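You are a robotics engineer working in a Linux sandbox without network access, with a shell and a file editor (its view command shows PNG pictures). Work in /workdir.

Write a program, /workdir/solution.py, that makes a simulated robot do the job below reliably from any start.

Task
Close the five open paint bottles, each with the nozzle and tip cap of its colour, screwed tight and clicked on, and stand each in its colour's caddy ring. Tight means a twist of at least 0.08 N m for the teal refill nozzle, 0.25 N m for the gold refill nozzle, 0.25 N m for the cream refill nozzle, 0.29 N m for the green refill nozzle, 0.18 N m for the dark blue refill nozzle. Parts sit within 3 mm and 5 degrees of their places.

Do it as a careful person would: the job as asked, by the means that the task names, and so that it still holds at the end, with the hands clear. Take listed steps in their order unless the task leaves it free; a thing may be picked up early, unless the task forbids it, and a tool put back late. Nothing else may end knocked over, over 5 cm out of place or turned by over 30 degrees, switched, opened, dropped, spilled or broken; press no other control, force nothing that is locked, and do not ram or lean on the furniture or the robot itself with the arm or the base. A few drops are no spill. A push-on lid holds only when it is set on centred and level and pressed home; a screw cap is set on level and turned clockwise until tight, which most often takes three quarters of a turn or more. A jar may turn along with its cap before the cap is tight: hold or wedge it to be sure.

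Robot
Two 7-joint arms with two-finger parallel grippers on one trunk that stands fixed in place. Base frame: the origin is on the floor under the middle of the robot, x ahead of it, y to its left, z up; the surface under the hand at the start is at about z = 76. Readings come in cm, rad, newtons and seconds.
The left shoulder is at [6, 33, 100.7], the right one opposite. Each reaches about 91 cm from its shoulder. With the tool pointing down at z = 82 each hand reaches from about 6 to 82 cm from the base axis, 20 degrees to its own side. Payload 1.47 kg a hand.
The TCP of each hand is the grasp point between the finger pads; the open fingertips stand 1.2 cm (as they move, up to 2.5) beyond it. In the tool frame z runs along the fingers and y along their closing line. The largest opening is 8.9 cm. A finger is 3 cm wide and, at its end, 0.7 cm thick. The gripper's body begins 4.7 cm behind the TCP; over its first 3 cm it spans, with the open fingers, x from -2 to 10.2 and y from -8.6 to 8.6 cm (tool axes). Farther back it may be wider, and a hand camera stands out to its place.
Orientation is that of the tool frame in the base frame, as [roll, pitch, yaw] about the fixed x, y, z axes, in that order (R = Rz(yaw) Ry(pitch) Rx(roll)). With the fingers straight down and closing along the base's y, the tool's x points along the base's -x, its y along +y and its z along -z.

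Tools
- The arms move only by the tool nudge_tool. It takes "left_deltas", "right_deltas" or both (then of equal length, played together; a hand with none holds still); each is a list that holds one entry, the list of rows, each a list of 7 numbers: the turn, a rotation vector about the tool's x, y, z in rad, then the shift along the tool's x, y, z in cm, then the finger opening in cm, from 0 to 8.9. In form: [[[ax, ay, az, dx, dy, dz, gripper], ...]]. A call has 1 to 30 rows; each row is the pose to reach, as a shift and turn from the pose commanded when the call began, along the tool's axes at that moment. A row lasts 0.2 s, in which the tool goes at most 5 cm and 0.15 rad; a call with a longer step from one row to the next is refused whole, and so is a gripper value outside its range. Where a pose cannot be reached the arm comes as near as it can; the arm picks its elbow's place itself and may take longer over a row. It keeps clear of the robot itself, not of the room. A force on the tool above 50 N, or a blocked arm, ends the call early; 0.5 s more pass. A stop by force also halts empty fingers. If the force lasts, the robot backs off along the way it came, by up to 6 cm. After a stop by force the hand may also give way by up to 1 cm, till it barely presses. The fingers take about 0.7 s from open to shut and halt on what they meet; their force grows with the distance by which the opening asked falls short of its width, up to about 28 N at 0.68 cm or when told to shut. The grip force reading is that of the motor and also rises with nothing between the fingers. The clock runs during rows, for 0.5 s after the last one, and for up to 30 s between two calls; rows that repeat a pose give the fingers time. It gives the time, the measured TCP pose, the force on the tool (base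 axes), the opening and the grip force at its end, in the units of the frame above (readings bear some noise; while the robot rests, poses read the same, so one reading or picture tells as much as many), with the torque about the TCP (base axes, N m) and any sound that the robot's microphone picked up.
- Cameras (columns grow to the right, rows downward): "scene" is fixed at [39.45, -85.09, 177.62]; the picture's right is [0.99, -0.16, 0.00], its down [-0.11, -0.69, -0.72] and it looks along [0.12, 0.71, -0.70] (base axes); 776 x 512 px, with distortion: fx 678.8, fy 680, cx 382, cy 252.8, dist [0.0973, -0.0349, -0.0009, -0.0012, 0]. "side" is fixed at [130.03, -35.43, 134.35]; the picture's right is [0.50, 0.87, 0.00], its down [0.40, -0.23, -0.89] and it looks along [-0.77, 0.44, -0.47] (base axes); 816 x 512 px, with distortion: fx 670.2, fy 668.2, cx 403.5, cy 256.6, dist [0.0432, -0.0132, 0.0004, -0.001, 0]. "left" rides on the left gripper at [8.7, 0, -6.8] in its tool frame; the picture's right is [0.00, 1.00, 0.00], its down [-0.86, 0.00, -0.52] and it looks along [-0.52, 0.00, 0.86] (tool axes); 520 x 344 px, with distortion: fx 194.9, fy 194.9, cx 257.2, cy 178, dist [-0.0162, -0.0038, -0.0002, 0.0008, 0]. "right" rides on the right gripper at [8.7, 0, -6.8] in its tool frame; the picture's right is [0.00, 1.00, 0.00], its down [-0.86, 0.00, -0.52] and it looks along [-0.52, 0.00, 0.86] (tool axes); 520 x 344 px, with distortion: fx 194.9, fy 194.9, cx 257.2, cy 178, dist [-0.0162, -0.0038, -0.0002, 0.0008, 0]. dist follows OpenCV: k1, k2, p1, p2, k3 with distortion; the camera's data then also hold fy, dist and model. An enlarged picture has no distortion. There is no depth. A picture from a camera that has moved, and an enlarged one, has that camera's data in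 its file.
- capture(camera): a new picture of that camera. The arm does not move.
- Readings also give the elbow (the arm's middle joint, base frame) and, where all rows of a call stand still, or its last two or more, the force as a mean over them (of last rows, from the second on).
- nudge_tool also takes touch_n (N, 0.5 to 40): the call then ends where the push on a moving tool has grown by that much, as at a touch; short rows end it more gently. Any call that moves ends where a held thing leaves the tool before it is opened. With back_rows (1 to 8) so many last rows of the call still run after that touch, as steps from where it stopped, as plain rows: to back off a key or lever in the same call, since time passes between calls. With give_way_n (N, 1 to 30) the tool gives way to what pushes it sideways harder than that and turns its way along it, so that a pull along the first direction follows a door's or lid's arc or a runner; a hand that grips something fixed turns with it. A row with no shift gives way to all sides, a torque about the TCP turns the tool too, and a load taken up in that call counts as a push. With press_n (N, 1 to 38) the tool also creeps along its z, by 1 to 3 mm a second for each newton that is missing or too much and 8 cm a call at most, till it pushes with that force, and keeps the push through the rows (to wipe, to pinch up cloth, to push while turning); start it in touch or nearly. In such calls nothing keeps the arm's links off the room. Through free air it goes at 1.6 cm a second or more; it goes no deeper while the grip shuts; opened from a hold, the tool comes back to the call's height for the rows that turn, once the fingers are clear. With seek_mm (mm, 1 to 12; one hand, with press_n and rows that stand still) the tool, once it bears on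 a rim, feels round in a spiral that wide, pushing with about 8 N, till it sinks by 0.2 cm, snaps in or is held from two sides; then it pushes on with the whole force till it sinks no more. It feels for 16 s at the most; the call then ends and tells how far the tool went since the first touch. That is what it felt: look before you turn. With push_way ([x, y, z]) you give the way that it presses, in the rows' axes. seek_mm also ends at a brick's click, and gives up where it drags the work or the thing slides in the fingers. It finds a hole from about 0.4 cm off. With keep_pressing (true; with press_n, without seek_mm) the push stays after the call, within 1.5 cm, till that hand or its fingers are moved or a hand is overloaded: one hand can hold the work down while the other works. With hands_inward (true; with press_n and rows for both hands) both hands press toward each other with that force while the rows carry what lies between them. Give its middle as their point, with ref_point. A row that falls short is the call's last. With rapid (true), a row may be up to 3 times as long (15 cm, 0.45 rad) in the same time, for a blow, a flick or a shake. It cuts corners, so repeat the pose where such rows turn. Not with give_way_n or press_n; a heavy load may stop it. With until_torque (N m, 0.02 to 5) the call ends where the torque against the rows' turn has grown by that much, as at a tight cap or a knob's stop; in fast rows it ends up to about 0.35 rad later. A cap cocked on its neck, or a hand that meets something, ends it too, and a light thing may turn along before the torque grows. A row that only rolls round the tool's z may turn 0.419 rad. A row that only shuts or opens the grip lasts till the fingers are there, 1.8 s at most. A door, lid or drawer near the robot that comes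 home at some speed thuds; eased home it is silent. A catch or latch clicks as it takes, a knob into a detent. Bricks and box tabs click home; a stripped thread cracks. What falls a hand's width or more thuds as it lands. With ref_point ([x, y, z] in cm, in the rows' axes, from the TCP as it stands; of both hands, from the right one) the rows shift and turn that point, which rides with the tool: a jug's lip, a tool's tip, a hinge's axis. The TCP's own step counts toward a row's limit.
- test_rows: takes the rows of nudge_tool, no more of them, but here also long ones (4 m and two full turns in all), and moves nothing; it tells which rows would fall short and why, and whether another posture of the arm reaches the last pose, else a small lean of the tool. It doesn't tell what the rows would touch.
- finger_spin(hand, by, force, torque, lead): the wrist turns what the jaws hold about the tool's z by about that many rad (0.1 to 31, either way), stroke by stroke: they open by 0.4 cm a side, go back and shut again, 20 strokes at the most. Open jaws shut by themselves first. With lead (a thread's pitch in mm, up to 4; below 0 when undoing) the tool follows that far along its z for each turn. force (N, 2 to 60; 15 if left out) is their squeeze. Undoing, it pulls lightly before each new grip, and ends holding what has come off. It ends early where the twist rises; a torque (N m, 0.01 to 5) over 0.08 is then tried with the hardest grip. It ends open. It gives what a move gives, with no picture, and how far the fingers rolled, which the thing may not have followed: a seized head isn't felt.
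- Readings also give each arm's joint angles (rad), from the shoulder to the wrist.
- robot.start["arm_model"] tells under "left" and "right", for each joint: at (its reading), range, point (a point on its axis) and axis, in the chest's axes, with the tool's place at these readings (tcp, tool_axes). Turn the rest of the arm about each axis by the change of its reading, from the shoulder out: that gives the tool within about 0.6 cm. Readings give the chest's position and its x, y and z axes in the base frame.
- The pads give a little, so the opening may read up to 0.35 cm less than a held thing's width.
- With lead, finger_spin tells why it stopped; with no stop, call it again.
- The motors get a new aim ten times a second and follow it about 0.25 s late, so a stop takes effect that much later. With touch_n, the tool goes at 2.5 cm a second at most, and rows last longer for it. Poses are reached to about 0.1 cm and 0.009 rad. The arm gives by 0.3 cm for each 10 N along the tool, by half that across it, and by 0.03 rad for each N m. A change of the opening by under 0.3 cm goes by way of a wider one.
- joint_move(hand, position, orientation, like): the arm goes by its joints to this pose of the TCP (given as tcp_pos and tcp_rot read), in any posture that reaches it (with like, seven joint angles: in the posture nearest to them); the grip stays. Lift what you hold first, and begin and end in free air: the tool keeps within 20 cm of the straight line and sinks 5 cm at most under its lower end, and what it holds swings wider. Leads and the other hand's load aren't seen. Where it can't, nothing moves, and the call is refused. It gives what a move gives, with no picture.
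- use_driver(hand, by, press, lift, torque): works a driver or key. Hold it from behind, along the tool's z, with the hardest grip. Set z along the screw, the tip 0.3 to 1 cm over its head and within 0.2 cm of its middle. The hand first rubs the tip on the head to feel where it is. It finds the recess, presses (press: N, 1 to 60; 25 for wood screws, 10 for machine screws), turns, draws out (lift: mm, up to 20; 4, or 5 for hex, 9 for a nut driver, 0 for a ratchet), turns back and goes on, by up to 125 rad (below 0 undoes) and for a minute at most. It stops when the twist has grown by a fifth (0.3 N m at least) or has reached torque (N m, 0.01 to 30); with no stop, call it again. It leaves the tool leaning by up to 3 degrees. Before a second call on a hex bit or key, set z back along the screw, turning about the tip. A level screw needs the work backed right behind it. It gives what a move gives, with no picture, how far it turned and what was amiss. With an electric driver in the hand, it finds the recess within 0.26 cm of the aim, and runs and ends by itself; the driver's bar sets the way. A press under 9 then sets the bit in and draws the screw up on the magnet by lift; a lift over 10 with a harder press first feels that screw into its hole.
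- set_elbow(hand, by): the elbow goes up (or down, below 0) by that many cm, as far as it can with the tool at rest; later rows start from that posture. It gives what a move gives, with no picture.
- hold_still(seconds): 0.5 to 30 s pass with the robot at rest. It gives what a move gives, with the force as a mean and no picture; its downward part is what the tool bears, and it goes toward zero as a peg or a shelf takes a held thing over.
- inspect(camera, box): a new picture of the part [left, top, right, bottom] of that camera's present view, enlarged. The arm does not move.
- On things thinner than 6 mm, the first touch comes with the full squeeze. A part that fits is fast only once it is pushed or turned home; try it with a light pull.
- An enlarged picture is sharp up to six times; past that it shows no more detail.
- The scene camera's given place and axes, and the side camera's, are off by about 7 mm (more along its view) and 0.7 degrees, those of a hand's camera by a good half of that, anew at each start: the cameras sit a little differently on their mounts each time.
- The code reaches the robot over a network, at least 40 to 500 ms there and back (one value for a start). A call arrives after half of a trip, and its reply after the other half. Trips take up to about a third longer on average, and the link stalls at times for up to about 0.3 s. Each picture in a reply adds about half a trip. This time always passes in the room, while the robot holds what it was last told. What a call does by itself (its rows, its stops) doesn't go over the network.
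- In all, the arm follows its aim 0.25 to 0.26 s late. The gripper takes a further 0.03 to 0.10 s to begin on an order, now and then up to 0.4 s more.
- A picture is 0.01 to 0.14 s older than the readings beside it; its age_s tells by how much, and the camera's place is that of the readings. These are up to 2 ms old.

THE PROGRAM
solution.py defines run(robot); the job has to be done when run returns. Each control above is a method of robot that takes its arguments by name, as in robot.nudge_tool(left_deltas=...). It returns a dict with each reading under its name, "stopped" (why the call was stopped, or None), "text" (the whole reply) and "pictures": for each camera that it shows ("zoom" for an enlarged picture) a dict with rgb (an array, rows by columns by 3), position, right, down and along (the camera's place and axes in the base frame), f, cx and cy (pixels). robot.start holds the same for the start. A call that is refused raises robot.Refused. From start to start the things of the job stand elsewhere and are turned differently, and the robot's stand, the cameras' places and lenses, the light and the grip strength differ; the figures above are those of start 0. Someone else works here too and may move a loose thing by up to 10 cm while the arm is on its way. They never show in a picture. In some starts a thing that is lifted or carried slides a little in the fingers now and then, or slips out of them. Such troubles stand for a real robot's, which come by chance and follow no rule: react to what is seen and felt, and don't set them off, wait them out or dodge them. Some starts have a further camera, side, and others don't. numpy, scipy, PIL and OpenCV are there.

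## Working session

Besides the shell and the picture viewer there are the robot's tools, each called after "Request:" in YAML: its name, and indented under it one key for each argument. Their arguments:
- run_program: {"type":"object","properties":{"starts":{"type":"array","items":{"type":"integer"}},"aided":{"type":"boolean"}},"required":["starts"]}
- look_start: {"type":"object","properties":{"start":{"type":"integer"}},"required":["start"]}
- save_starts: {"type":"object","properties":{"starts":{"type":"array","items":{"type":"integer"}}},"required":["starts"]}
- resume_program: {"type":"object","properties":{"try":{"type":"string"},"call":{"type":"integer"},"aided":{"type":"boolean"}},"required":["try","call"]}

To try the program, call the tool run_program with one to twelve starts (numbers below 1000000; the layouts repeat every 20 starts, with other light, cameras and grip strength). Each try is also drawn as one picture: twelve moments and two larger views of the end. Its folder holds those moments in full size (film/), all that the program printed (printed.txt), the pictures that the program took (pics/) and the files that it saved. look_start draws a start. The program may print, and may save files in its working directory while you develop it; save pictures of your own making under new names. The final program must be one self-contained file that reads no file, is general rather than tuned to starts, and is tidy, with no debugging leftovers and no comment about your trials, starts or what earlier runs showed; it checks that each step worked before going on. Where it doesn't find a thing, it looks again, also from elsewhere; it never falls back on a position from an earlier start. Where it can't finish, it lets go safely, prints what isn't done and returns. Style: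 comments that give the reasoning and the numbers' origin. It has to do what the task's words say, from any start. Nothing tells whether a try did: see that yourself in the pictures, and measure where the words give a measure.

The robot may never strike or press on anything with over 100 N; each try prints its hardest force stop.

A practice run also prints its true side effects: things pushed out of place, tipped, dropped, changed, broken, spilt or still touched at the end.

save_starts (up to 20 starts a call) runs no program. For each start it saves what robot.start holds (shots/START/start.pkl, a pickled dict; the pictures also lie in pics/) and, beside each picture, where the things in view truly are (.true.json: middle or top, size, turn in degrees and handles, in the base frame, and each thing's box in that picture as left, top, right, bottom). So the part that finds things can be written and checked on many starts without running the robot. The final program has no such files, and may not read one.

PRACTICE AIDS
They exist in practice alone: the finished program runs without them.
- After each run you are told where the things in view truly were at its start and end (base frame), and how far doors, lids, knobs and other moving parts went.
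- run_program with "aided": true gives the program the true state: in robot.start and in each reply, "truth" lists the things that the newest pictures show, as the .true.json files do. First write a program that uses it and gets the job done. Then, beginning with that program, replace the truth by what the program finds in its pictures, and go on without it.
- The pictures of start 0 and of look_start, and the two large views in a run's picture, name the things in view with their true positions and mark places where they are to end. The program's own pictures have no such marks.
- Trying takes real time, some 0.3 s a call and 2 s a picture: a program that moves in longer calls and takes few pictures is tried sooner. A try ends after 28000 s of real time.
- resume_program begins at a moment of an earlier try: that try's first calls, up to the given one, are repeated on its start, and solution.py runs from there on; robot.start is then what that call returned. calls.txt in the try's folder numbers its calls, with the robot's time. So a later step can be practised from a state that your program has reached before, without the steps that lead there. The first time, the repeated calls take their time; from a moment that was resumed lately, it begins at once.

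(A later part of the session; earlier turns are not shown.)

```bash
cd /workdir; cat src/45_world.py src/50_body.py src/55_eyes.py
```

```text
# ---------------------------------------------------------------- what is where

STANDING = [1, 1, .05, .001, .001, .001]
LYING = [1.5, 1.5, .05, .02, .02, .4]
LEANING = [.6, .6, .4, .2, .2, .2]
# Least rating at which a thing counts as seen. Right poses rate 0.35 to 0.95, wrong ones under 0.2.
SEEN = {'bottle': .22, 'nozzle': .25, 'cap': .45, 'ring': .25}
SURE, LIKELY = 1.3, .5
# How high a thing's foot is over that of what it goes on or in, and how far it slides to get there.
SEATS = {'nozzle': (11.5, .7), 'cap': (13.7, 1.6), 'bottle': (0, 3.15)}


class World:
    """The things of the job, the surfaces they stand on, and all else that the arms must not touch."""
    CORNER = np.array([0, -100, TABLE])

    def __init__(self):
        self.things = {(kind, colour): Thing(kind, colour, [0, 0, 0]) for kind in SEEN for colour in COLOURS}
        self.lost, self.ghosts = set(self.things.values()), []
        self.mat = self.strip = self.base = self.board = self.pegs = self.clutter = None

    @property
    def floors(self):
        return [box for box in (self.mat, self.strip, self.base) if box]

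    @property
    def walls(self):
        return [self.board] if self.board else []

    def loose(self, without=()):
        """The things whose place is known and that no hand carries."""
        return [thing for thing in self.things.values()
                if not thing.hand and thing not in self.lost and thing not in without]

    def put(self, thing, pose):
        thing.foot, thing.axis, thing.hand = pose.foot, pose.axis, None
        self.lost.discard(thing)

    def seat(self, thing):
        """What a thing is to go on or in, and its pose there; None while that is not ready for it."""
        onto = self.things['ring' if thing.kind == 'bottle' else 'bottle', thing.colour]
        ready = onto in self.loose() and (thing.kind != 'cap' or 'nozzle' in onto.parts)
        return (onto, thing.copy(onto.at(SEATS[thing.kind][0]), onto.axis)) if ready else None

    def seated(self, thing):
        onto, goal = self.seat(thing) or (None, None)
        return bool(onto and thing in self.loose() and norm(thing.foot - goal.foot) < .5 and norm(thing.axis - goal.axis) < .15)

    def balls(self, without=()):
        return np.concatenate([NO_BALLS] + [thing.balls() for thing in self.loose(without)])

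    def support(self, X):
        """The height of the surface under points."""
        return np.max([TABLE + 0 * X[..., 0]] + [np.where(box.inset(X) > 0, box.top, TABLE) for box in self.floors], 0)

    def resting(self, thing, middle, yaw=None):
        """Poses at rest under a point: standing, or lying with the top toward `yaw`. Near the edge of
        a floor there is one for each level."""
        shape = thing.shape
        tilt = 0. if yaw is None else shape.lying
        axis = np.sin(tilt) * heading(yaw or 0.) + np.cos(tilt) * UP
        x, y, _ = middle - axis * shape.height / 2
        levels = sorted(set(self.support(middle + 1.2 * heading(np.arange(8) * np.pi / 4))))
        rise = np.max(shape.outline @ [np.sin(tilt), -np.cos(tilt)])
        return [thing.copy([x, y, z + rise], axis) for z in levels]

    def anchored(self, thing):
        """A copy of a thing; if that stands on a floor, then exactly so. Measurements start from this,
        or their errors would add up."""
        for pose in self.resting(thing, thing.middle):
            if thing.tilt < 2 and abs(pose.foot[2] - thing.foot[2]) < .35:
                return pose
        return thing.copy()

    def room(self, balls, without=(), extra=()):
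        """Least distance of each group of spheres from the floors, and (up to 4 cm) from everything else."""
        X, r = balls[..., :3].reshape(-1, 3), balls[..., 3].ravel()
        bottom = X[:, 2] - r
        floor, rest = bottom - TABLE, np.full(len(r), 4.)
        for box, gap in [(box, floor) for box in self.floors] + [(box, rest) for box in self.walls]:
            near = np.flatnonzero(bottom < box.top + 4)
            gap[near] = np.minimum(gap[near], box.distance(X[near]) - r[near])
        x, y, z = np.float32(X.T)
        reach = np.float32(r + 4)
        for thing in [*self.loose(without), *extra] + [self.pegs] * bool(self.pegs):
            centre, size = thing.bounds()
            centre = np.float32(centre)
            near = np.flatnonzero((x - centre[0]) ** 2 + (y - centre[1]) ** 2 + (z - centre[2]) ** 2 < (reach + size) ** 2)
            if len(near):
                rest[near] = np.minimum(rest[near], thing.distance(X[near]) - r[near])
        if self.clutter is not None:
            cells = np.clip(np.int32(X - self.CORNER + .5), 0, np.array(self.clutter.shape) - 1)
            rest = np.minimum(rest, self.clutter[tuple(cells.T)] - r)
        return floor.reshape(balls.shape[:-1]).min(-1), rest.reshape(balls.shape[:-1]).min(-1)

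    def set_floors(self, top):
        """Find the mat, and the strip on it with its five pegs, 4.5 cm apart and 1.3 cm high."""
        self.mat = top.mat()
        self.strip = self.mat and top.strip(lambda X: (self.mat.inset(X) > 0) & (self.base.inset(X) < -1))
        if self.strip:
            feet = self.strip.middle + np.outer(np.arange(-9, 10, 4.5), self.strip.axes[:, 0])
            self.pegs = Balls(np.array([(*foot[:2], self.strip.top + h, .35) for foot in feet for h in (.35, 1.)]))

    def set_base(self):
        """The caddy's base plate, 31 by 7.6 cm, lies under the row of rings."""
        feet = np.array([self.things['ring', colour].foot for colour in COLOURS])
        x, y, _ = feet[-1] - feet[0]
        self.base = upright_box(feet.mean(0), np.arctan2(y, x), 31, 7.6, TABLE - 1, TABLE + MAT + CADDY_BASE)

    def set_clutter(self, points):
        """Keep the stereo points that belong to nothing known, as a map of distances in 1 cm cells."""
        known = [thing.distance(points) for thing in self.loose()] + [box.distance(points) for box in self.walls]
        points = points[(np.min(known, 0) > 2.5) & (points[:, 0] > 22)]
        counts = np.histogramdd(points - self.CORNER + .5, [np.arange(n + 1) for n in (120, 200, 60)])[0]
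        # Mismatches give lone points; real edges give dozens within a cell's neighbourhood.
        solid = (counts > 0) & (27 * ndimage.uniform_filter(counts, 3) > 8)
        # A point is good to about 1 cm.
        self.clutter = np.float32(ndimage.distance_transform_edt(~solid) - 1) if solid.any() else None

    def best_views(self, views, place, count):
        others = self.balls()
        others = others[norm(others[:, :3] - place) > 6]
        views = [view for view in views if view.shows(place[None], others)[0]]
        return sorted(views, key=lambda view: norm(view.origin - place) / view.f)[:count]

    def belief(self, pose, views, thing):
        """A pose's rating in units of the least that counts as seen; less if little of it is in sight,
        or if the thing was sought there in vain before, and nothing if it is inside something else."""
        score, share = rate(pose, views, self.balls([thing]))
        sound = pose.kind == 'ring' or self.room(pose.balls())[0] > -.55 and all(
            other.distance(pose.middle) > 0 or other.kind != 'ring' and pose.middle[2] > TABLE + 11
            for other in self.loose([thing]))
        failures = sum(ghost is thing and norm(place - pose.middle) < 1.5 for ghost, place in self.ghosts)
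        return sound * .7 ** failures * score / SEEN[pose.kind] * share / (share + 1)

    def refine(self, thing, guess, views):
        """The belief in the best pose near a guess, and that pose. One at rest is preferred to a free one."""
        others, free, reach = self.balls([thing]), guess.copy(), .3 + .3 * thing.shape.radius
        views = self.best_views(views, guess.middle, 10)
        for _ in range(2):
            fit([free], views, reach, LEANING, others)
        rated = [(.85 * self.belief(free, views, thing), free)]
        yaw, doubt = (None, STANDING) if free.tilt < 45 else (np.arctan2(free.axis[1], free.axis[0]), LYING)
        for pose in self.resting(thing, free.middle, yaw):
            fit([pose], views, reach, doubt, others)
            rated.append((self.belief(pose, views, thing), pose))
        return max(rated, key=lambda pair: pair[0])

    def search(self, thing, top, thorough):
        """The best pose of a lost thing, and the belief in it: on its seat, or where the top view suggests."""
        def allowed(places):
            taken = [other.distance(places) - (2.5 if other.kind == 'bottle' else .7) for other in self.loose()]
            return np.min(taken + [6 - box.inset(places) for box in self.walls], 0) > 0

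        others, seat = self.balls(), self.seat(thing)
        found = [self.refine(thing, seat[1], top.views) if seat else (0, None)]
        yaws = [None, *np.radians(np.arange(0, 360, 30))] if thorough else [None]
        for place in top.guesses(thing.kind, thing.colour, allowed)[:10 if thorough else 4]:
            if found[-1][0] > SURE:
                break
            views = self.best_views(top.views, place + UP * thing.shape.height / 4, 4)
            poses = [pose for yaw in yaws for pose in self.resting(thing, place, yaw)]
            for pose in poses:
                fit([pose], views, .45 + .4 * pose.shape.radius, LYING if pose.tilt > 45 else STANDING, others)
            poses.sort(key=lambda pose: -rate(pose, views, others)[0])
            found.append(max((self.refine(thing, pose, top.views) for pose in poses[:1 + 2 * thorough]),
                             key=lambda pair: pair[0]))
        return max(found, key=lambda pair: pair[0])
# ---------------------------------------------------------------- moving

class Trouble(Exception):
    """A step did not go as it should."""


class Body:
    """The robot's controls, with its latest readings and what each hand carries."""

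    def __init__(self, robot):
        self.robot, self.state = robot, robot.start
        self.arms = {hand: Arm(robot.start, hand) for hand in HANDS}
        self.opening, self.load = dict.fromkeys(HANDS, WIDE_OPEN), dict.fromkeys(HANDS)
        self.corrections = dict.fromkeys(HANDS, (np.zeros(3), np.eye(3)))
        # Rows count from the commanded pose. The joints move in steps of 0.1 degrees, which scatters
        # the tool by 0.5 mm round that pose, so it is reckoned along and not just read.
        self.commanded = {hand: self.pose(hand) for hand in HANDS}

    def call(self, name, **arguments):
        try:
            reply = getattr(self.robot, name)(**arguments)
        except self.robot.Refused as refusal:
            raise Trouble(f'{name} was refused: {refusal}') from None
        if 'left_tcp_pos' in reply:
            self.state = reply
        return reply

    def read(self, hand, name):
        return np.array(self.state[f'{hand}_{name}'], float)

    def pose(self, hand):
        shift, turn = self.corrections[hand]
        return self.read(hand, 'tcp_pos') + shift, turn @ Rotation.from_euler('xyz', self.read(hand, 'tcp_rot')).as_matrix()

    def correct(self, hand, p, R):
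        """Take note of where the tool truly is. Its readings err by up to 2 mm, but smoothly."""
        now, axes = self.pose(hand)
        for poses in (self.corrections, self.commanded):
            poses[hand] = poses[hand][0] + p - now, rotation(rotvec(R @ axes.T @ poses[hand][1]))

    def posture(self, hand):
        return self.read(hand, 'joint angles')

    def gap(self, hand):
        return float(self.read(hand, 'finger_gap'))

    def balls(self, hand):
        """Spheres that cover the gripper, and spheres that cover the arm, as they stand."""
        return carried(gripper_balls(self.gap(hand)), *self.pose(hand)), arm_balls(self.arms[hand], self.posture(hand))

    def pads(self, hand):
        return pad_boxes(*self.pose(hand), self.gap(hand))

    def held(self, hand):
        """What the hand carries, in the base frame."""
        (p, R), load = self.pose(hand), self.load[hand]
        return load.copy(p + R @ load.foot, R @ load.axis)

    def rows(self, hand, rows, **options):
        """Run rows of turn and shift. Returns whether a guard asked for in the options stopped them."""
        rows, (p, R), gap = np.asarray(rows, float), self.commanded[hand], self.gap(hand)
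        reply = self.call('nudge_tool', **{hand + '_deltas': [[[*row, self.opening[hand]] for row in rows.tolist()]]}, **options)
        p, R, (now, axes) = p + R @ rows[-1, 3:], R @ rotation(rows[-1, :3]), self.pose(hand)
        short = 'out of reach' in reply['text']
        gain = 1 if reply['stopped'] or short or 'press_n' in options else .25
        self.commanded[hand] = p + gain * (now - p), rotation(gain * rotvec(axes @ R.T)) @ R
        if self.load[hand] and self.gap(hand) < gap - .4:
            raise Trouble(f'the {self.load[hand]} slipped in the fingers')
        if short:
            raise Trouble(f'the {hand} arm fell short')
        if reply['stopped'] and not options:
            raise Trouble(f'the {hand} arm was stopped: {reply["stopped"]}')
        return bool(reply['stopped'])

    def slide(self, hand, p, R=None, long=False, step=2.8, **options):
        """Move straight to a pose, easing in and out; `step` is the mean length of a row."""
        p0, R0 = self.commanded[hand]
        R, axis = R0 if R is None else R, self.load[hand].axis if self.load[hand] else UP
        _, turning = between(p0, R0, p, R, np.linspace(0, 1, 9), axis, long)
        # Easing peaks at 1.5 times the mean speed, which must stay within 5 cm and 0.15 rad a row.
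        count = max(norm(p - p0) / step, norm(rotvec(inverse(turning[:-1]) @ turning[1:])).sum() / .09) + 1
        pieces = int(count / 30) + 1
        s = np.linspace(0, 1, int(count / pieces) + 2)[1:]
        for piece in range(pieces):
            P, turning = between(p0, R0, p, R, (piece + s * s * (3 - 2 * s)) / pieces, axis, long)
            now, axes = self.commanded[hand]
            if self.rows(hand, np.c_[rotvec(axes.T @ turning), (P - now) @ axes], **options):
                return True
        return False

    def shift(self, hand, by, **options):
        return self.slide(hand, self.commanded[hand][0] + by, **options)

    def roll(self, hand, angle, step, **options):
        """Turn the tool about its own axis; clockwise seen from behind."""
        angles = np.linspace(0, angle, int(abs(angle) / step) + 2)[1:]
        return self.rows(hand, np.outer(angles, [0, 0, 1, 0, 0, 0]), **options)

    def fingers(self, hand, opening):
        self.opening[hand] = opening
        self.rows(hand, np.zeros((1, 6)))

    def swing(self, hand, p, R, q):
        """Go to a pose by the joints, ending in the posture nearest to q. Where the tool would stray far
        from the straight line the robot picks a path of its own, so such a move is made in halves."""
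        path = np.linspace(self.posture(hand), q, 13)
        P, axes = self.arms[hand].forward(path)[:2]
        if norm(P - np.linspace(P[0], P[-1], 13)).max() > 15 or P[:, 2].min() < min(P[0, 2], P[-1, 2]) - 3.5:
            self.swing(hand, P[6], axes[6], path[6])
            return self.swing(hand, p, R, q)
        reply = self.call('joint_move', hand=hand, position=p.tolist(), like=q.tolist(),
                          orientation=Rotation.from_matrix(R).as_euler('xyz').tolist())
        self.corrections[hand], self.commanded[hand] = (np.zeros(3), np.eye(3)), (p, R)
        if reply['stopped'] or norm(self.pose(hand)[0] - p) > .5:
            self.commanded[hand] = self.pose(hand)
            raise Trouble(f'the {hand} arm did not arrive: {reply["stopped"]}')
# ---------------------------------------------------------------- looking

# Where a hand stops to survey the table: x, y toward its own side, z (cm); yaw, lean and roll (degrees);
# whether it also takes a stereo triple. All lie well above the tallest things, and between them the two
# hands see each spot of the table from several sides.
STATIONS = [(27, 34, 111, 0, 15, 0, False), (34, 9, 111, -5, 40, 0, True), (50, 8, 111, 0, -4, -15, False),
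            (62, 9, 111, 0, 12, 35, False), (62, 36, 111, 0, 10, -25, True), (50, 38, 112, -80, 35, 0, False),
            (50, 14, 111, 75, 35, 0, False), (42, 12, 111, 65, 55, 0, True)]


class Eyes:
    """The two hand cameras. The fixed ones are too far off and too loosely placed for this job."""

    def __init__(self, body, world):
        self.body, self.world, self.stances = body, world, {}
        self.mounts = {hand: PoseError([.4, .4, .6], .007) for hand in HANDS}
        self.lenses = {hand: body.state['pictures'][hand] for hand in HANDS}

    def look(self, hand, box=(0, 0, 1, 1)):
        """A view of a part of the camera's picture, given in fractions of its size."""
        size = np.tile(self.lenses[hand]['rgb'].shape[1::-1], 2)
        box = np.round(np.clip(box, 0, 1) * size).astype(int).tolist()
        picture = self.body.call('inspect', camera=hand, box=box)['pictures']['zoom']
        R = np.array([picture[k] for k in ('right', 'down', 'along')]).T @ CAMERA_AXES.T
        self.body.correct(hand, picture['position'] - R @ CAMERA_AT, R)
        # The reported pose errs by up to 1 mm, alike for all pictures taken in one stance.
        stance = self.stances.setdefault(tuple(picture['position']), PoseError([.06] * 3, .0012))
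        return View(picture, hand, self.mounts[hand], stance, {h: self.body.pose(h) for h in HANDS},
                    np.concatenate([balls for h in HANDS for balls in self.body.balls(h)]),
                    [pad for h in HANDS for pad in self.body.pads(h)], self.world.walls + self.world.floors)

    def zoom(self, hand, balls):
        """A view that just takes in the spheres, but with no more than about 45 pixels to the cm."""
        (p, R), lens = self.body.pose(hand), self.lenses[hand]
        X = ((balls[:, :3] - p) @ R - CAMERA_AT) @ CAMERA_AXES
        depth, size = np.maximum(X[:, 2:], 3), np.array(lens['rgb'].shape[1::-1])
        uv, margin = [lens['cx'], lens['cy']] + lens['f'] * X[:, :2] / depth, lens['f'] * (balls[:, 3:] + 1.3) / depth
        low, high = np.clip([(uv - margin).min(0) / size, (uv + margin).max(0) / size], 0, 1)
        half = np.clip(max(*(high - low), lens['f'] / depth.mean() / 45), 1 / 6, 1) / 2
        middle = np.clip((low + high) / 2, half, 1 - half)
        return self.look(hand, np.r_[middle - half, middle + half])

    def tour(self, hand, shift):
        """Views from all stations, moved by `shift`, and the stereo triples among them."""
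        arm, views, triples = self.body.arms[hand], [], []
        for x, y, z, yaw, lean, roll, triple in STATIONS:
            p, R = np.array([x, arm.side * y, z]) + shift, tool_axes(*np.radians([arm.side * yaw, lean, arm.side * roll]))
            q, strain = arm.postures(p, R)
            self.body.swing(hand, p, R, q[strain.argmin()])
            # The lower part of the picture shows only the fingers.
            views += [self.look(hand, (left, 0, left + .54, .54)) for left in (.04, .42)]
            if triple:
                triples.append([self.look(hand)])
                for step in 3.5 * heading(np.radians(arm.side * yaw) + np.array([0, arm.side * np.pi / 2])):
                    self.body.slide(hand, p + step, R)
                    triples[-1].append(self.look(hand))
        return views, triples

    def calibrate(self, views, reach, stances=False):
        """Fit the standing things, and with them how the cameras sit on their mounts."""
        standing = [thing for thing in self.world.loose() if thing.tilt < 1]
        errors = [*self.mounts.values()] + [view.stance for view in views if stances]
        fit(standing, views, reach, [2, 2, .1, .001, .001, .001], errors=errors)

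    def locate(self, views, triples):
        """Bring the world up to date: confirm what is known, and search for the rest."""
        world = self.world

        def search(kind, thorough, enough):
            for thing in [thing for thing in world.things.values() if thing in world.lost and thing.kind == kind]:
                belief, pose = world.search(thing, top, thorough)
                if belief > enough:
                    world.put(thing, pose)

        def confirm():
            for thing in world.loose():
                belief, pose = world.refine(thing, thing, views)
                if thing.kind != 'ring':
                    world.put(thing, pose)
                if belief < LIKELY:
                    world.lost.add(thing)

        def screen():
            for view in views:
                view.walls = world.walls + world.floors
            return TopView(views)

        confirm()
        rings = [world.things['ring', colour] for colour in COLOURS]
        if world.lost.intersection(rings):
            for ring, pose in zip(rings, TopView(views).rings()):
                world.put(ring, pose)
        self.calibrate(views, 1.2)
        world.set_base()
        world.set_floors(TopView(views))
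        if not world.mat:
            raise Trouble('the mat was not found')
        top = screen()
        search('bottle', False, SURE)
        self.calibrate(views, .8)
        points = np.concatenate([stereo(triple) for triple in triples])
        world.board = find_board(points, views) or world.board
        # Sure finds first: they rule out their places for the doubtful ones.
        top = screen()
        search('nozzle', False, SURE)
        search('cap', False, SURE)
        self.calibrate(views, .4, True)
        for kind in ('bottle', 'nozzle', 'cap'):
            search(kind, True, LIKELY)
        confirm()
        world.set_base()
        world.set_clutter(points)

    def measure(self, things, views, doubts):
        """Fit things to close views, in the frame of the first view's arm; whichever is in sight but not
        borne out is lost. A held thing is felt to be there, however poorly it shows."""
        world, others, fits = self.world, self.world.balls(things), []
        for view in views:
            view.stance.doubt = np.repeat((.03, .001) if view.hand == views[0].hand else (.2, .002), 3)
        # A wide search may lock on to the wrong edges, so it must do clearly better than a narrow one.
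        for reach, slack, handicap in ((.35, 1, 0), (1., 3, .08)):
            poses = [thing.copy() if thing.hand else world.anchored(thing) for thing in things]
            for view in views:
                view.stance.value = np.zeros(6)
            fit(poses, views, reach, np.multiply(doubts, [slack, slack, 1, slack, slack, slack]), others,
                [view.stance for view in views])
            ratings = [rate(pose, views, others, [other for other in poses if other is not pose]) for pose in poses]
            fits.append((sum(score for score, _ in ratings) - handicap, poses, ratings))
        _, poses, ratings = max(fits, key=lambda fit: fit[0])
        for thing, pose, (score, share) in zip(things, poses, ratings):
            if not thing.hand and share > .3 and score < .45 * SEEN[thing.kind]:
                world.lost.add(thing)
                world.ghosts.append((thing, thing.middle))
                raise Trouble(f'the {thing} is not where it should be')
            thing.foot, thing.axis = pose.foot, pose.axis
```

```bash
cd /workdir; cat src/60_plan.py; cat dev/dbg.py
```

```text
# ---------------------------------------------------------------- planning

# For each part: the radius where the pads touch, the stretch of the axis they may touch, the heights
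# tried for their lowest corner, and how much wider than the part the fingers open.
GRIPS = {'bottle': (2.14, (2, 9.3), (2.5, 4, 5.5, 7), 2.6),
         'nozzle': (1.28, (.05, 1.35), (-.2, .25, .6), 1.7),
         'cap': (.61, (.05, 2), (.2, .45, .9, 1.4), 1.7)}
LEANS = np.radians([0, 15, 30, 45, 60, 75, 90, 100, 120, 135, 150])
TURNS = np.radians(np.arange(0, 360, 15))
STANDOFF = 8.
# The pole in the robot's middle and the columns that its arms stand on.
TRUNK = [upright_box([0, 0], 0, 12, 14, 0, 200)] + [upright_box([6, y], 0, 13, 13, 0, 106) for y in (33, -33)]


def other_hand(hand):
    return HANDS[hand == 'left']


def padded(gap):
    """The gripper's spheres, with a margin for errors: 1 mm round the pads and 4 mm elsewhere."""
    balls = gripper_balls(gap)
    balls[:, 3] += np.where(np.arange(len(balls)) < PAD_BALLS, .1, .4)
    return balls


def pad_corners(*gaps):
    return np.array([(x, y * (gap / 2 + .35), fingertip(gap) - z, .1)
                     for gap in gaps for x in (-1.6, 1.6) for y in (-1, 1) for z in (0, 4)])


def tightness(floor, rest):
    """The cost of little room; inf where there is none."""
    return np.where((floor > 0) & (rest > 0), .03 / (np.abs(floor) + .1) + .4 / (np.abs(rest) + .2), np.inf)


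def aim(R, held, goal):
    """The tool pose nearest to R that brings a thing, given in the tool frame, to the pose of `goal`."""
    R = swing(R @ held.axis, goal.axis) @ R
    return goal.foot - R @ held.foot, R


class Sweep:
    """The obstacle that a gripper is while it points down and turns about its axis."""

    def __init__(self, tcp, gap):
        balls = gripper_balls(gap)
        self.tcp, self.section = tcp, Balls(np.c_[norm(balls[:, :2]), 0 * balls[:, 0], -balls[:, 2], balls[:, 3]])

    def bounds(self):
        return self.tcp + 9 * UP, 15.

    def distance(self, X):
        X = X - self.tcp
        return self.section.distance(np.c_[norm(X[:, :2]), 0 * X[:, 0], X[:, 2]])


class Grips:
    """Ways for a thing to lie between the pads: its foot and axis in the tool frame, and their worth."""

    def __init__(self, thing, kind, leans=LEANS, lows=None):
        radius, band, usual, spare = GRIPS[kind]
        self.width, self.opening, base = 2 * radius, 2 * radius + spare, thing.parts[kind]
        tip, enough = fingertip(self.width), .25 + .4 * radius
        lean, low, aside = (a.ravel() for a in np.meshgrid(
            np.unique([leans, -leans]), [low for low in lows or usual if low > 0 or not base], np.arange(-3, 3, enough / 4)))
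        axis = np.c_[np.sin(lean), 0 * lean, -np.cos(lean)]
        lowest = np.min(axis @ pad_corners(self.width)[:, :3].T, 1)
        foot = axis * (lowest - low - base)[:, None] + np.cross([0, -1, 0], axis) * aside[:, None]
        # A grip is worth more the longer the line of contact is and the farther inside the pad it lies.
        X = foot[:, None] + axis[:, None] * (base + np.linspace(*band, 30))[:, None]
        inset = np.minimum(1.6 - np.abs(X[..., 0]), 2 - np.abs(X[..., 2] - tip + 2))
        worth = np.clip(inset / enough, 0, 1).mean(1) * np.ptp(band) / min(np.ptp(band), 2.6)
        keep = np.flatnonzero(worth > .22)
        balls = padded(self.opening)
        keep = keep[[np.all(thing.copy(foot[i], axis[i]).distance(balls[:, :3]) > balls[:, 3]) for i in keep]]
        self.foot, self.axis, self.lean, self.low = foot[keep], axis[keep], lean[keep], low[keep]
        self.cost = 1.5 * (1 - np.minimum(worth[keep], 1)) + .05 * np.abs(X[keep, :, 0]).min(1)

    def select(self, index):
        for name in ('foot', 'axis', 'lean', 'low', 'cost'):
            setattr(self, name, getattr(self, name)[index])

    def thin_out(self, usable, lows):
        """Keep the best usable grips: for each lean, one for each of so many heights."""
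        chosen = {}
        for i in np.argsort(np.where(usable, self.cost, np.inf))[:usable.sum()]:
            heights = chosen.setdefault(self.lean[i], {})
            if len(heights) < lows:
                heights.setdefault(self.low[i], i)
        self.select([i for heights in chosen.values() for i in heights.values()])


def tool_poses(foot, axis, thing):
    """For things that lie so in the tool frame: the tool's poses, all round `thing`'s axis."""
    level = np.cross(UP, thing.axis) + [0, 1e-4, 0]
    R = frame(thing.axis, level) @ rotation(UP * TURNS[:, None]) @ inverse(frame(axis, [0, 1, 0]))[..., None, :, :]
    return thing.foot - apply(R, foot[..., None, :]), R


class Grasp:
    """A hand, the thing's pose in its frame, and the tool's axes and the arm's posture at the thing."""

    def __init__(self, cost, hand, held, grips, R, q):
        self.cost, self.hand, self.held, self.R, self.q = cost, hand, held, R, q
        self.width, self.opening = grips.width, grips.opening


class Planner:
    """Chooses grasps, places and paths that are in reach and keep clear of everything known."""

    def __init__(self, body, world):
        self.body, self.world = body, world

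    def arm_room(self, hand, q, without=(), extra=()):
        """The room round the arm's links, and between the hand and the rest of the robot."""
        arm = self.body.arms[hand]
        balls = arm_balls(arm, q)
        outer = carried(np.array([[0, 0, -2, 5.], [9.3, 0, -8.1, 2.5], [0, 0, -10, 6]]), *arm.forward(q)[:2])
        apart = norm(outer[..., None, :3] - balls[..., None, 5:, :3]) - outer[..., None, 3] - balls[..., None, 5:, 3]
        outer = np.concatenate([outer, balls[..., :5, :]], -2)
        trunk = np.min([box.distance(outer[..., :3]) - outer[..., 3] for box in TRUNK], (0, -1))
        return np.min([*self.world.room(balls, without, extra), trunk, apart.min((-1, -2))], 0) - .8

    def reach(self, hand, p, R, cost, without=(), extra=()):
        """Add the strain of the best posture to the cost of each pose; also gives the postures."""
        arm = self.body.arms[hand]
        # The wrist, 27 cm behind the TCP, gets no farther than 76 cm from the shoulder.
        some = np.isfinite(cost) & (norm(p - 27 * R[..., 2] - arm.shoulder) < 76)
        total, postures = np.full(cost.shape, np.inf), np.zeros(cost.shape + (7,))
        if some.any():
            q, strain = arm.postures(p[some], R[some])
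            found = np.isfinite(strain)
            if found.any():
                strain[found] += tightness(9, self.arm_room(hand, q[found], without, extra))
            total[some], postures[some] = cost[some] + strain.min(1), q[np.arange(len(q)), strain.argmin(1)]
        return total, postures

    def pads_fit(self, p, R, width, opening, without):
        balls = carried(pad_corners(width, opening), p, R)
        return (np.minimum(*self.world.room(balls, without)) > 0) & (R[..., 2, 2] < .3)

    def access(self, p, R, width, opening, lift, without, extra=()):
        """The cost of gripping at these poses: coming in open along the tool's axis, and lifting."""
        cost, some = np.full(p.shape[:-1], np.inf), self.pads_fit(p, R, width, opening, without)
        if some.any():
            p, R = p[some][:, None], R[some][:, None]
            P = np.concatenate([p - np.outer([0, .2, .5, 1], STANDOFF) * R[..., 2], p + lift * UP], 1)
            floor, rest = self.world.room(carried(padded(opening), P, R), without, extra)
            # A steep tool is stiffer toward the table and keeps the wrist away from other things.
            cost[some] = tightness(floor.min(1), rest.min(1)) + .25 * np.arccos(-R[:, 0, 2, 2].clip(-1, 1)) ** 2
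        return cost

    def grasps(self, thing, goal, lift, extra=()):
        """Grasps with which one hand can both take a thing and bring it to the goal, best first."""
        found = []
        for kind in [kind for kind in thing.parts if kind == thing.kind or kind == 'nozzle']:
            grips = Grips(thing, kind)
            size, ends = (grips.width, grips.opening), ((thing, 1.2), (goal, lift))
            grips.thin_out(np.all([self.pads_fit(*tool_poses(grips.foot, grips.axis, end), *size, [thing]).any(1)
                                   for end, _ in ends], 0), 2)
            if not len(grips.cost):
                continue
            poses = [tool_poses(grips.foot, grips.axis, end) for end, _ in ends]
            access = [self.access(*pose, *size, up, [thing], extra) for pose, (_, up) in zip(poses, ends)]
            for hand in HANDS:
                start, q0 = self.reach(hand, *poses[0], access[0], [thing], extra)
                wanted = np.where(np.isfinite(start).any(1, keepdims=True), access[1], np.inf)
                end, q1 = self.reach(hand, *poses[1], wanted, [thing], extra)
                # Postures that are close together make for a short and simple carry.
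                apart = norm((q0[:, :, None] - q1[:, None]) * [1, 1, 1, 1, 1, 1, .5])
                cost = grips.cost[:, None] + start + np.min(end[:, None] + .3 * apart, 2)
                for i, j in zip(*np.unravel_index(np.argsort(cost, None)[:12], cost.shape)):
                    found.append(Grasp(cost[i, j], hand, thing.copy(grips.foot[i], grips.axis[i]), grips,
                                       poses[0][1][i, j], q0[i, j]))
        return sorted((grasp for grasp in found if np.isfinite(grasp.cost)), key=lambda grasp: grasp.cost)

    def deliveries(self, hand, goal, lift, opening):
        """Tool poses and postures that bring what the hand holds to the goal, best first."""
        held = self.body.load[hand]
        p, R = tool_poses(held.foot, held.axis, goal)
        cost, q = self.reach(hand, p, R, self.access(p, R, self.body.gap(hand), opening, lift, ()))
        cost += .3 * norm((q - self.body.posture(hand)) * [1, 1, 1, 1, 1, 1, .5])
        return [(p[i], R[i], q[i]) for i in np.argsort(cost)[:np.isfinite(cost).sum()]]

    def vises(self, bottle, without):
        """Grasps that hold a standing bottle by its side while the other hand turns above it, best first.
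        Each has `turner`, the other arm's tool axes and posture."""
        found, grips = [], Grips(bottle, 'bottle', np.radians([45, 52, 60, 68, 78, 84, 90]), (1.5, 2.2, 2.9, 3.6, 4.3, 5, 6))
        grips.thin_out(grips.cost < 1, 7)
        sweep = Sweep(bottle.at(13.8), 4.3)
        # There is little room between the table and the turning hand, and it is the same all round.
        balls = carried(padded(grips.opening), *(pose[:, 0] for pose in tool_poses(grips.foot, grips.axis, bottle)))
        room = np.minimum(sweep.distance(balls[..., :3].reshape(-1, 3)).reshape(balls.shape[:2]), balls[..., 2] - bottle.foot[2])
        grips.select(np.argsort(grips.cost + tightness(9, np.min(room - balls[..., 3], 1)))[:10])
        p, R = tool_poses(grips.foot, grips.axis, bottle)
        above = tool_axes(TURNS, 0.)
        cost = tightness(9, self.world.room(carried(padded(4.), bottle.at(14.) + 0 * above[:, 0], above), without)[1].min())
        access = cost + self.access(p, R, grips.width, grips.opening, 0, without, [sweep])
        for hand in HANDS:
            turner = other_hand(hand)
            strain, q = self.reach(turner, bottle.at(20.) + 0 * above[:, 0], above, np.zeros(len(above)), without)
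            k = np.argmin(strain + np.abs(q[:, 6] + .6 * self.body.arms[turner].side))
            if np.isfinite(strain[k]):
                arm = Balls(arm_balls(self.body.arms[turner], q[k]) + [0, 0, -3, 3])
                cost, postures = self.reach(hand, p, R, access + strain[k] + grips.cost[:, None], without, [sweep, arm])
                for i, j in zip(*np.unravel_index(np.argsort(cost, None)[:8], cost.shape)):
                    found.append(Grasp(cost[i, j], hand, bottle.copy(grips.foot[i], grips.axis[i]), grips,
                                       R[i, j], postures[i, j]))
                    found[-1].turner = above[k], q[k]
        return sorted((grasp for grasp in found if np.isfinite(grasp.cost)), key=lambda grasp: grasp.cost)

    def free_spots(self, thing, near):
        """Places on the mat with room all round, best first and at least 6 cm apart."""
        world = self.world
        X = np.stack(np.meshgrid(np.arange(34, 70), np.arange(-35, 36), world.mat.top), -1).reshape(-1, 3)
        edge = np.min([world.mat.inset(X)] + [-box.inset(X) for box in world.floors if box is not world.mat], 0)
        X = X[edge > 3.5]
        # Low things are less in the way than bottles.
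        room = np.min([other.distance(X + 2 * UP) + 3 * (other.height < 5) for other in world.loose([thing])], 0)
        X = X[room > 6.5][np.argsort((.2 * norm(X[:, :2] - near) - np.minimum(room, 12))[room > 6.5])]
        spots = []
        while len(X) and len(spots) < 6:
            spots.append(X[0])
            X = X[norm(X - X[0]) > 6]
        return spots

    def obstacles(self, hand):
        """The other arm as it stands, with what it carries."""
        other = other_hand(hand)
        gripper, arm = self.body.balls(other)
        return [Balls(gripper), Balls(arm + [0, 0, 0, 1])] + ([self.body.held(other)] if self.body.load[other] else [])

    def lookouts(self, hand, X):
        """Tool poses and postures from which the hand's camera sees the points X well, best first."""
        centre, obstacles = X.mean(0), self.obstacles(hand)
        yaw, dip, distance, roll, off = (a.ravel() for a in np.meshgrid(
            TURNS, np.radians([15, 30, 45]), [24, 32], [0, np.pi], np.radians([0, 25])))
        # The camera sees freely from along the tool's axis to some 35 degrees toward the fingers.
        R = tool_axes(yaw, np.pi / 2 - dip + off * np.cos(roll), roll)
        eye = centre - distance[:, None] * (heading(yaw) * np.cos(dip)[:, None] - UP * np.sin(dip)[:, None])
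        p = eye - R @ CAMERA_AT
        gripper, arm = self.body.balls(other_hand(hand))
        blocking = np.r_[gripper, arm, self.world.balls()]
        blocking = blocking[np.all(cdist(blocking[:, :3], X) > blocking[:, 3:], 1)]
        unseen = hidden(eye, X, blocking)
        for wall in self.world.walls + self.body.pads(other_hand(hand)):
            unseen |= wall.hides(eye[:, None], X)
        # The other hand's camera should look from another side, so that the two together give depth.
        other_eye = carried(np.r_[CAMERA_AT, 0][None], *self.body.pose(other_hand(hand)))[0, :3]
        alike = (unit(eye - centre) @ unit(other_eye - centre)) ** 2
        balls = carried(padded(self.body.gap(hand)), p, R)
        low = np.maximum(TABLE + 17 - np.min(balls[..., 2] - balls[..., 3], -1), 0)
        cost = (6 * unseen.mean(1) + 2 * alike + distance / 20 + dip + low / 8
                + tightness(*(room - 2 for room in self.world.room(balls, (), obstacles))))
        cost, q = self.reach(hand, p, R, cost, (), obstacles)
        return [(p[i], R[i], q[i]) for i in np.argsort(cost)[:np.isfinite(cost).sum()]]

    def room_along(self, hand, q, P, R, without=()):
        """The room to spare at each pose, for the arm, the gripper and its load."""
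        load, obstacles = self.body.load[hand], self.obstacles(hand)
        balls = np.r_[padded(self.body.gap(hand)), load.balls() if load else NO_BALLS]
        return np.min([*self.world.room(carried(balls, P, R), without, obstacles), self.arm_room(hand, q, without, obstacles)], 0)

    def route(self, hand, p1, R1, q1, ahead=None):
        """Legs that take the hand to a pose from which it can go on through the poses `ahead`, or None.
        A leg is (p, R, long way round, None) for a straight move or (p, R, False, q) for a joint move."""
        arm, load = self.body.arms[hand], self.body.load[hand]
        (p0, R0), q0, axis = self.body.pose(hand), self.body.posture(hand), load.axis if load else UP
        ahead = ahead or (p1[None], R1[None])
        q1, reached = arm.follow(q1, p1[None], R1[None])
        if not reached:
            return None
        q1 = q1[0]
        need = min(1.5, *(self.room_along(hand, np.array([q0, q1]), np.array([p0, p1]), np.array([R0, R1])) - .15))

        # Up, across and down; a stretched arm has to draw in to rise.
        z, pull0, pull1, long = (a.ravel() for a in np.meshgrid(TABLE + np.array([0, 12, 18, 24, 30, 38]), [0, 10], [0, 10], [0, 1]))
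        a, b = (p + UP * np.maximum(z - p[2], 0)[:, None] + pull[:, None] * unit((arm.shoulder - p) * [1, 1, 0])
                for p, pull in ((p0, pull0), (p1, pull1)))
        Ra, Rb, few = np.tile(R0, (len(a), 1, 1)), np.tile(R1, (len(a), 1, 1)), np.linspace(0, 1, 6)[1:]
        rise, fall = between(p0 + 0 * a, Ra, a, Ra, few), between(b, Rb, p1 + 0 * b, Rb, few)
        across = between(a, Ra, b, Rb, np.linspace(0, 1, 21)[1:], axis, long)
        length = (norm(a - p0) + norm(b - a) + norm(p1 - b)) / 40 + .1 * (norm(a - p0) > 0) + .1 * (norm(p1 - b) > 0)

        def judge(q, P, R, ok):
            """Add the cost of little room and of the last posture to the ways that are still possible."""
            onward, goes = arm.follow(q[:, -1], *ahead)
            cost, ok = np.full(len(q), np.inf), ok & goes
            if ok.any():
                room = self.room_along(hand, q[ok], P[ok], R[ok])
                arm_room = self.arm_room(hand, onward[ok], (), self.obstacles(hand)).min(1)
                cost[ok] = (arm.strain(q[ok, -1]) + arm.strain(onward[ok, -1]) + np.mean(3 - room.clip(0, 3), 1)
                            + np.where((room.min(1) > need) & (arm_room > -.3), 0, np.inf))
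            return cost

        P, R = (np.concatenate(parts, 1) for parts in zip(rise, across, fall))
        q, ok = arm.follow(q0 + 0 * a[:, :1], P, R)
        straight = length + .5 * long + judge(q, P, R, ok)

        # A joint move is fast and its path is not known exactly, so it stays above the open bottles.
        q_rise, rises = arm.follow(q0 + 0 * a[:, :1], *rise)
        q_fall, falls = arm.follow(q1 + 0 * a[:, :1], *between(p1 + 0 * b, Rb, b, Rb, few))
        qa, qb = q_rise[:, -1], q_fall[:, -1]
        q = np.concatenate([q_rise, qa[:, None] + np.linspace(0, 1, 25)[:, None] * (qb - qa)[:, None],
                            q_fall[:, -2::-1], np.tile(q1, (len(a), 1, 1))], 1)
        P, R = arm.forward(q)[:2]
        outline = np.r_[gripper_balls(self.body.gap(hand)), load.balls() if load else NO_BALLS]
        bottom = np.min(carried(outline, P[:, 5:30], R[:, 5:30]) @ [0, 0, 1, -1], (1, 2))
        length += (norm(np.diff(P[:, 5:30], axis=1)).sum(1) - norm(b - a)) / 40
        ok = rises & falls & (long == 0) & (bottom > TABLE + 15)
        jointed = length + (3 if load else .3) + judge(q, P, R, ok)

        cost = np.array([straight, jointed])
        by_joints, k = np.unravel_index(cost.argmin(), cost.shape)
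        if np.isinf(cost.min()):
            return None
        return ([(a[k], R0, False, None)] * bool(norm(a[k] - p0) > .5)
                + [(b[k], R1, bool(long[k]), qb[k] if by_joints else None)]
                + [(p1, R1, False, None)] * bool(norm(b[k] - p1) > 0))

    def way_out(self, hand):
        """The shift that takes the hand out of a tight place: back along its axis, or up, or between."""
        (p, R), q = self.body.pose(hand), self.body.posture(hand)
        ways = unit([-R[:, 2], UP, UP - R[:, 2], -R[:, 2] * [1, 1, 0] + .05 * UP])
        lengths = np.arange(0, 12.1, 1.5)
        P, axes = p + ways[:, None] * lengths[:, None], np.tile(R, (len(ways), len(lengths), 1, 1))
        arm = self.body.arms[hand]
        path, _ = arm.follow(q + 0 * ways[:, :1], P, axes)
        room = self.room_along(hand, path, P, axes)
        reached = norm(arm.forward(path)[0] - P) < .4
        safe = np.minimum.accumulate(np.where(reached, room, -9), 1)
        score = np.minimum(room, 2) - .03 * lengths + 8 * np.minimum(safe - min(room[0, 0], .2), 0)
        score[0] += .05
        i, j = np.unravel_index(score[:, 1:].argmax(), score[:, 1:].shape)
        return ways[i] * lengths[j + 1]
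# ======== DEV ONLY: logging
import pickle, time, traceback, os
np.set_printoptions(precision=2, suppress=True, linewidth=200)
_LOG = open('log.txt', 'w'); _S = dict(n=0, t=0, truth={}, m=0, t0=time.time(), depth=0, job=None)
_TN = {'bottle': ' refill bottle', 'nozzle': ' refill nozzle', 'cap': ' tip cap'}
def _log(*a): print(' ' * _S['depth'] + ' '.join(map(str, a)), file=_LOG, flush=True)
_call = Body.call
def _dcall(self, name, **k):
    _S['n'] += 1
    if _S['n'] > _MAXCALLS: raise KeyboardInterrupt('too many calls')
    try: r = _call(self, name, **k)
    except Trouble as e:
        _S['n'] -= 1; _log('REFUSED', name, e); raise
    for t in r.get('truth') or []: _S['truth'][t['name']] = dict(t, n=_S['n'])
    if name == 'inspect': return r
    _S['last'] = r
    h = k.get('hand') or ('left' if 'left_deltas' in k else 'right')
    rows = k.get(h + '_deltas'); opts = {a: b for a, b in k.items() if not a.endswith('deltas') and name == 'nudge_tool'}
    extra = [l for l in r['text'].split('\n') if l and not l.startswith(('left', 'right', 'chest', 't:', 'stopped'))]
    _log(f"#{_S['n']} t{r['t']:.0f} {name[:5]} {h[0]}", f'{len(rows[0])}r {np.array(rows[0][-1])}' if rows else '', opts or '', '->', np.array(r[h + '_tcp_pos']), 'F', r[h + '_contact_force'], 'T', r[h + '_torque'][2],
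         'g', r[h + '_finger_gap'], 'q7', r[h + '_joint angles'][6], (r['stopped'] or '')[:90], ' | '.join(extra)[:260] if extra and ('reach' in r['text'] or 'heard' in r['text']) else '')
    return r
Body.call = _dcall
_rows = Body.rows
def _drows(self, hand, rows, **o):
    p, R = self.commanded[hand]; rows = np.asarray(rows, float); r = _rows(self, hand, rows, **o)
    e = self.pose(hand)[0] - p - R @ rows[-1, 3:]
    if norm(e) > .22: _log('  #   off commanded', e)
    return r
Body.rows = _drows
def _err(thing, view=None):
    T = _S['truth'].get(thing.colour + _TN.get(thing.kind, '?'))
    if not T: return ''
    t = _S['job'].body.held(thing.hand) if thing.hand else thing
    return f"err {t.middle - T['centre']} tilt {t.tilt:.1f}/{T['tilt']} age {_S['n'] - T['n']}"
def _draw(view, things, others):
    im = view.rgb.copy(); eye = view.camera()[0]
    for t in things:
        t = view.place(t)[0]; X, a, b = t.contour(eye); ok = view.shows(X + .05 * a, others)
        for x, o, bb in zip(view.pixels(X), ok, b):
            if np.abs(x).max() < 5000: cv2.circle(im, tuple(np.int32(x + .5).tolist()), 1, ((255, 0, 255) if bb else (255, 0, 0)) if o else (0, 0, 255), -1)
    return cv2.resize(im, (520, 344))
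def _pack(views):
    out = []
    for v in views:
        w = View.__new__(View); w.__dict__.update(v.__dict__); w.rgb = cv2.imencode('.jpg', v.rgb, [1, 96])[1]; out.append(_plain(w))
    return out
def _plain(o):
    if isinstance(o, (list, tuple)): return [_plain(a) for a in o]
    if isinstance(o, Thing): return dict(_c='Thing', **{k: v for k, v in o.__dict__.items() if k != 'shape'})
    if isinstance(o, (View, Box, PoseError, Balls)): return dict(_c=type(o).__name__, **{k: _plain(v) for k, v in o.__dict__.items()})
    return o
_measure = Eyes.measure
def _dmeasure(self, things, views, *a, **k):
    _S['m'] += 1; before = [t.copy() for t in things]; others = self.world.balls(things)
    rec = dict(n=_S['n'], things=_plain(before), views=_pack(views), a=a, k=k, others=others, truth=dict(_S['truth']))
    try: return _measure(self, things, views, *a, **k)
    finally:
        for t, b in zip(things, before):
            _log(f"M{_S['m']} {t} moved {t.middle - b.middle} turn {np.degrees(norm(t.axis - b.axis)):.1f} rate", ' '.join('%.2f/%.1f' % rate(t, [v], others, [o for o in things if o is not t]) for v in views), _err(t))
        os.makedirs('m', exist_ok=True); rec['after'] = _plain([t.copy() for t in things]); pickle.dump(rec, open(f"m/{_S['m']:03d}.pkl", 'wb'))
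        cv2.imwrite(f"m/{_S['m']:03d}.jpg", np.hstack([_draw(v, things, others) for v in views[:2]])[..., ::-1])
Eyes.measure = _dmeasure
def _world(w):
    return dict(things={k: _plain(t) for k, t in w.things.items()}, lost=[k for k, t in w.things.items() if t in w.lost], clutter=None if w.clutter is None else np.float16(w.clutter),
                **{k: _plain(getattr(w, k)) for k in ('mat', 'strip', 'base', 'board', 'pegs')})
_locate = Eyes.locate
def _dlocate(self, views, triples):
    t0 = time.process_time()
    pickle.dump(dict(views=_pack(views), triples=[_pack(t) for t in triples], world=_world(self.world), truth=dict(_S['truth'])), open(f"survey{_S['n']}.pkl", 'wb'))
    try: return _locate(self, views, triples)
    finally:
        w = self.world; _log('LOCATE cpu %.0f' % (time.process_time() - t0), 'mounts', [m.value * [1, 1, 1, 57, 57, 57] for m in self.mounts.values()])
        pickle.dump(dict(_world(w), mounts=[m.value for m in self.mounts.values()]), open(f"world{_S['n']}.pkl", 'wb'))
        for t in w.things.values():
            _log('  ', t, 'LOST' if t in w.lost else f'{t.foot} b {w.belief(t, w.best_views(views, t.middle, 10), t):.2f} ' + _err(t))
Eyes.locate = _dlocate
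def _wrap(cls, name):
    f = getattr(cls, name)
    def g(self, *a, **k):
        _log(f'> {name}', *[x for x in a if isinstance(x, (str, Thing, int, float))], '(%.0f)' % (time.time() - _S['t0'])); _S['depth'] += 1
        try:
            r = f(self, *a, **k)
            if isinstance(r, Grasp): _log('grasp', r.hand, 'cost %.1f lean %.0f dip %.0f h %.1f' % (r.cost, np.degrees(np.arctan2(r.held.axis[0], -r.held.axis[2])), np.degrees(np.arccos(-r.R[2, 2].clip(-1, 1))), -r.held.foot @ r.held.axis))
            return r
        except Trouble as e:
            if not hasattr(e, 'seen'): e.seen = 1; _log('TROUBLE', e)
            raise
        finally: _S['depth'] -= 1
    setattr(cls, name, g)
for _n in 'park survey watch clasp take back_out let_go carry set_down shift line_up fit_on press tighten screw do recover rescue'.split():
    if hasattr(Job, _n): _wrap(Job, _n)
_init = Job.__init__
def _dinit(self, robot):
    _init(self, robot); _S['job'] = self
Job.__init__ = _dinit
if _MAXTROUBLE:
    _recover = Job.recover
    def _drecover(self):
        _S['rec'] = _S.get('rec', 0) + 1
        if _S['rec'] > _MAXTROUBLE: raise KeyboardInterrupt('too much trouble')
        return _recover(self)
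    Job.recover = _drecover
_run = run
def run(robot):
    try: _run(robot)
    except KeyboardInterrupt as e: print('ABORT', e)
    except Exception: _log(traceback.format_exc()); print(traceback.format_exc()[-600:])
    print('calls', _S['n'], 'real %.0f' % (time.time() - _S['t0']), 'cpu %.0f' % time.process_time())
```

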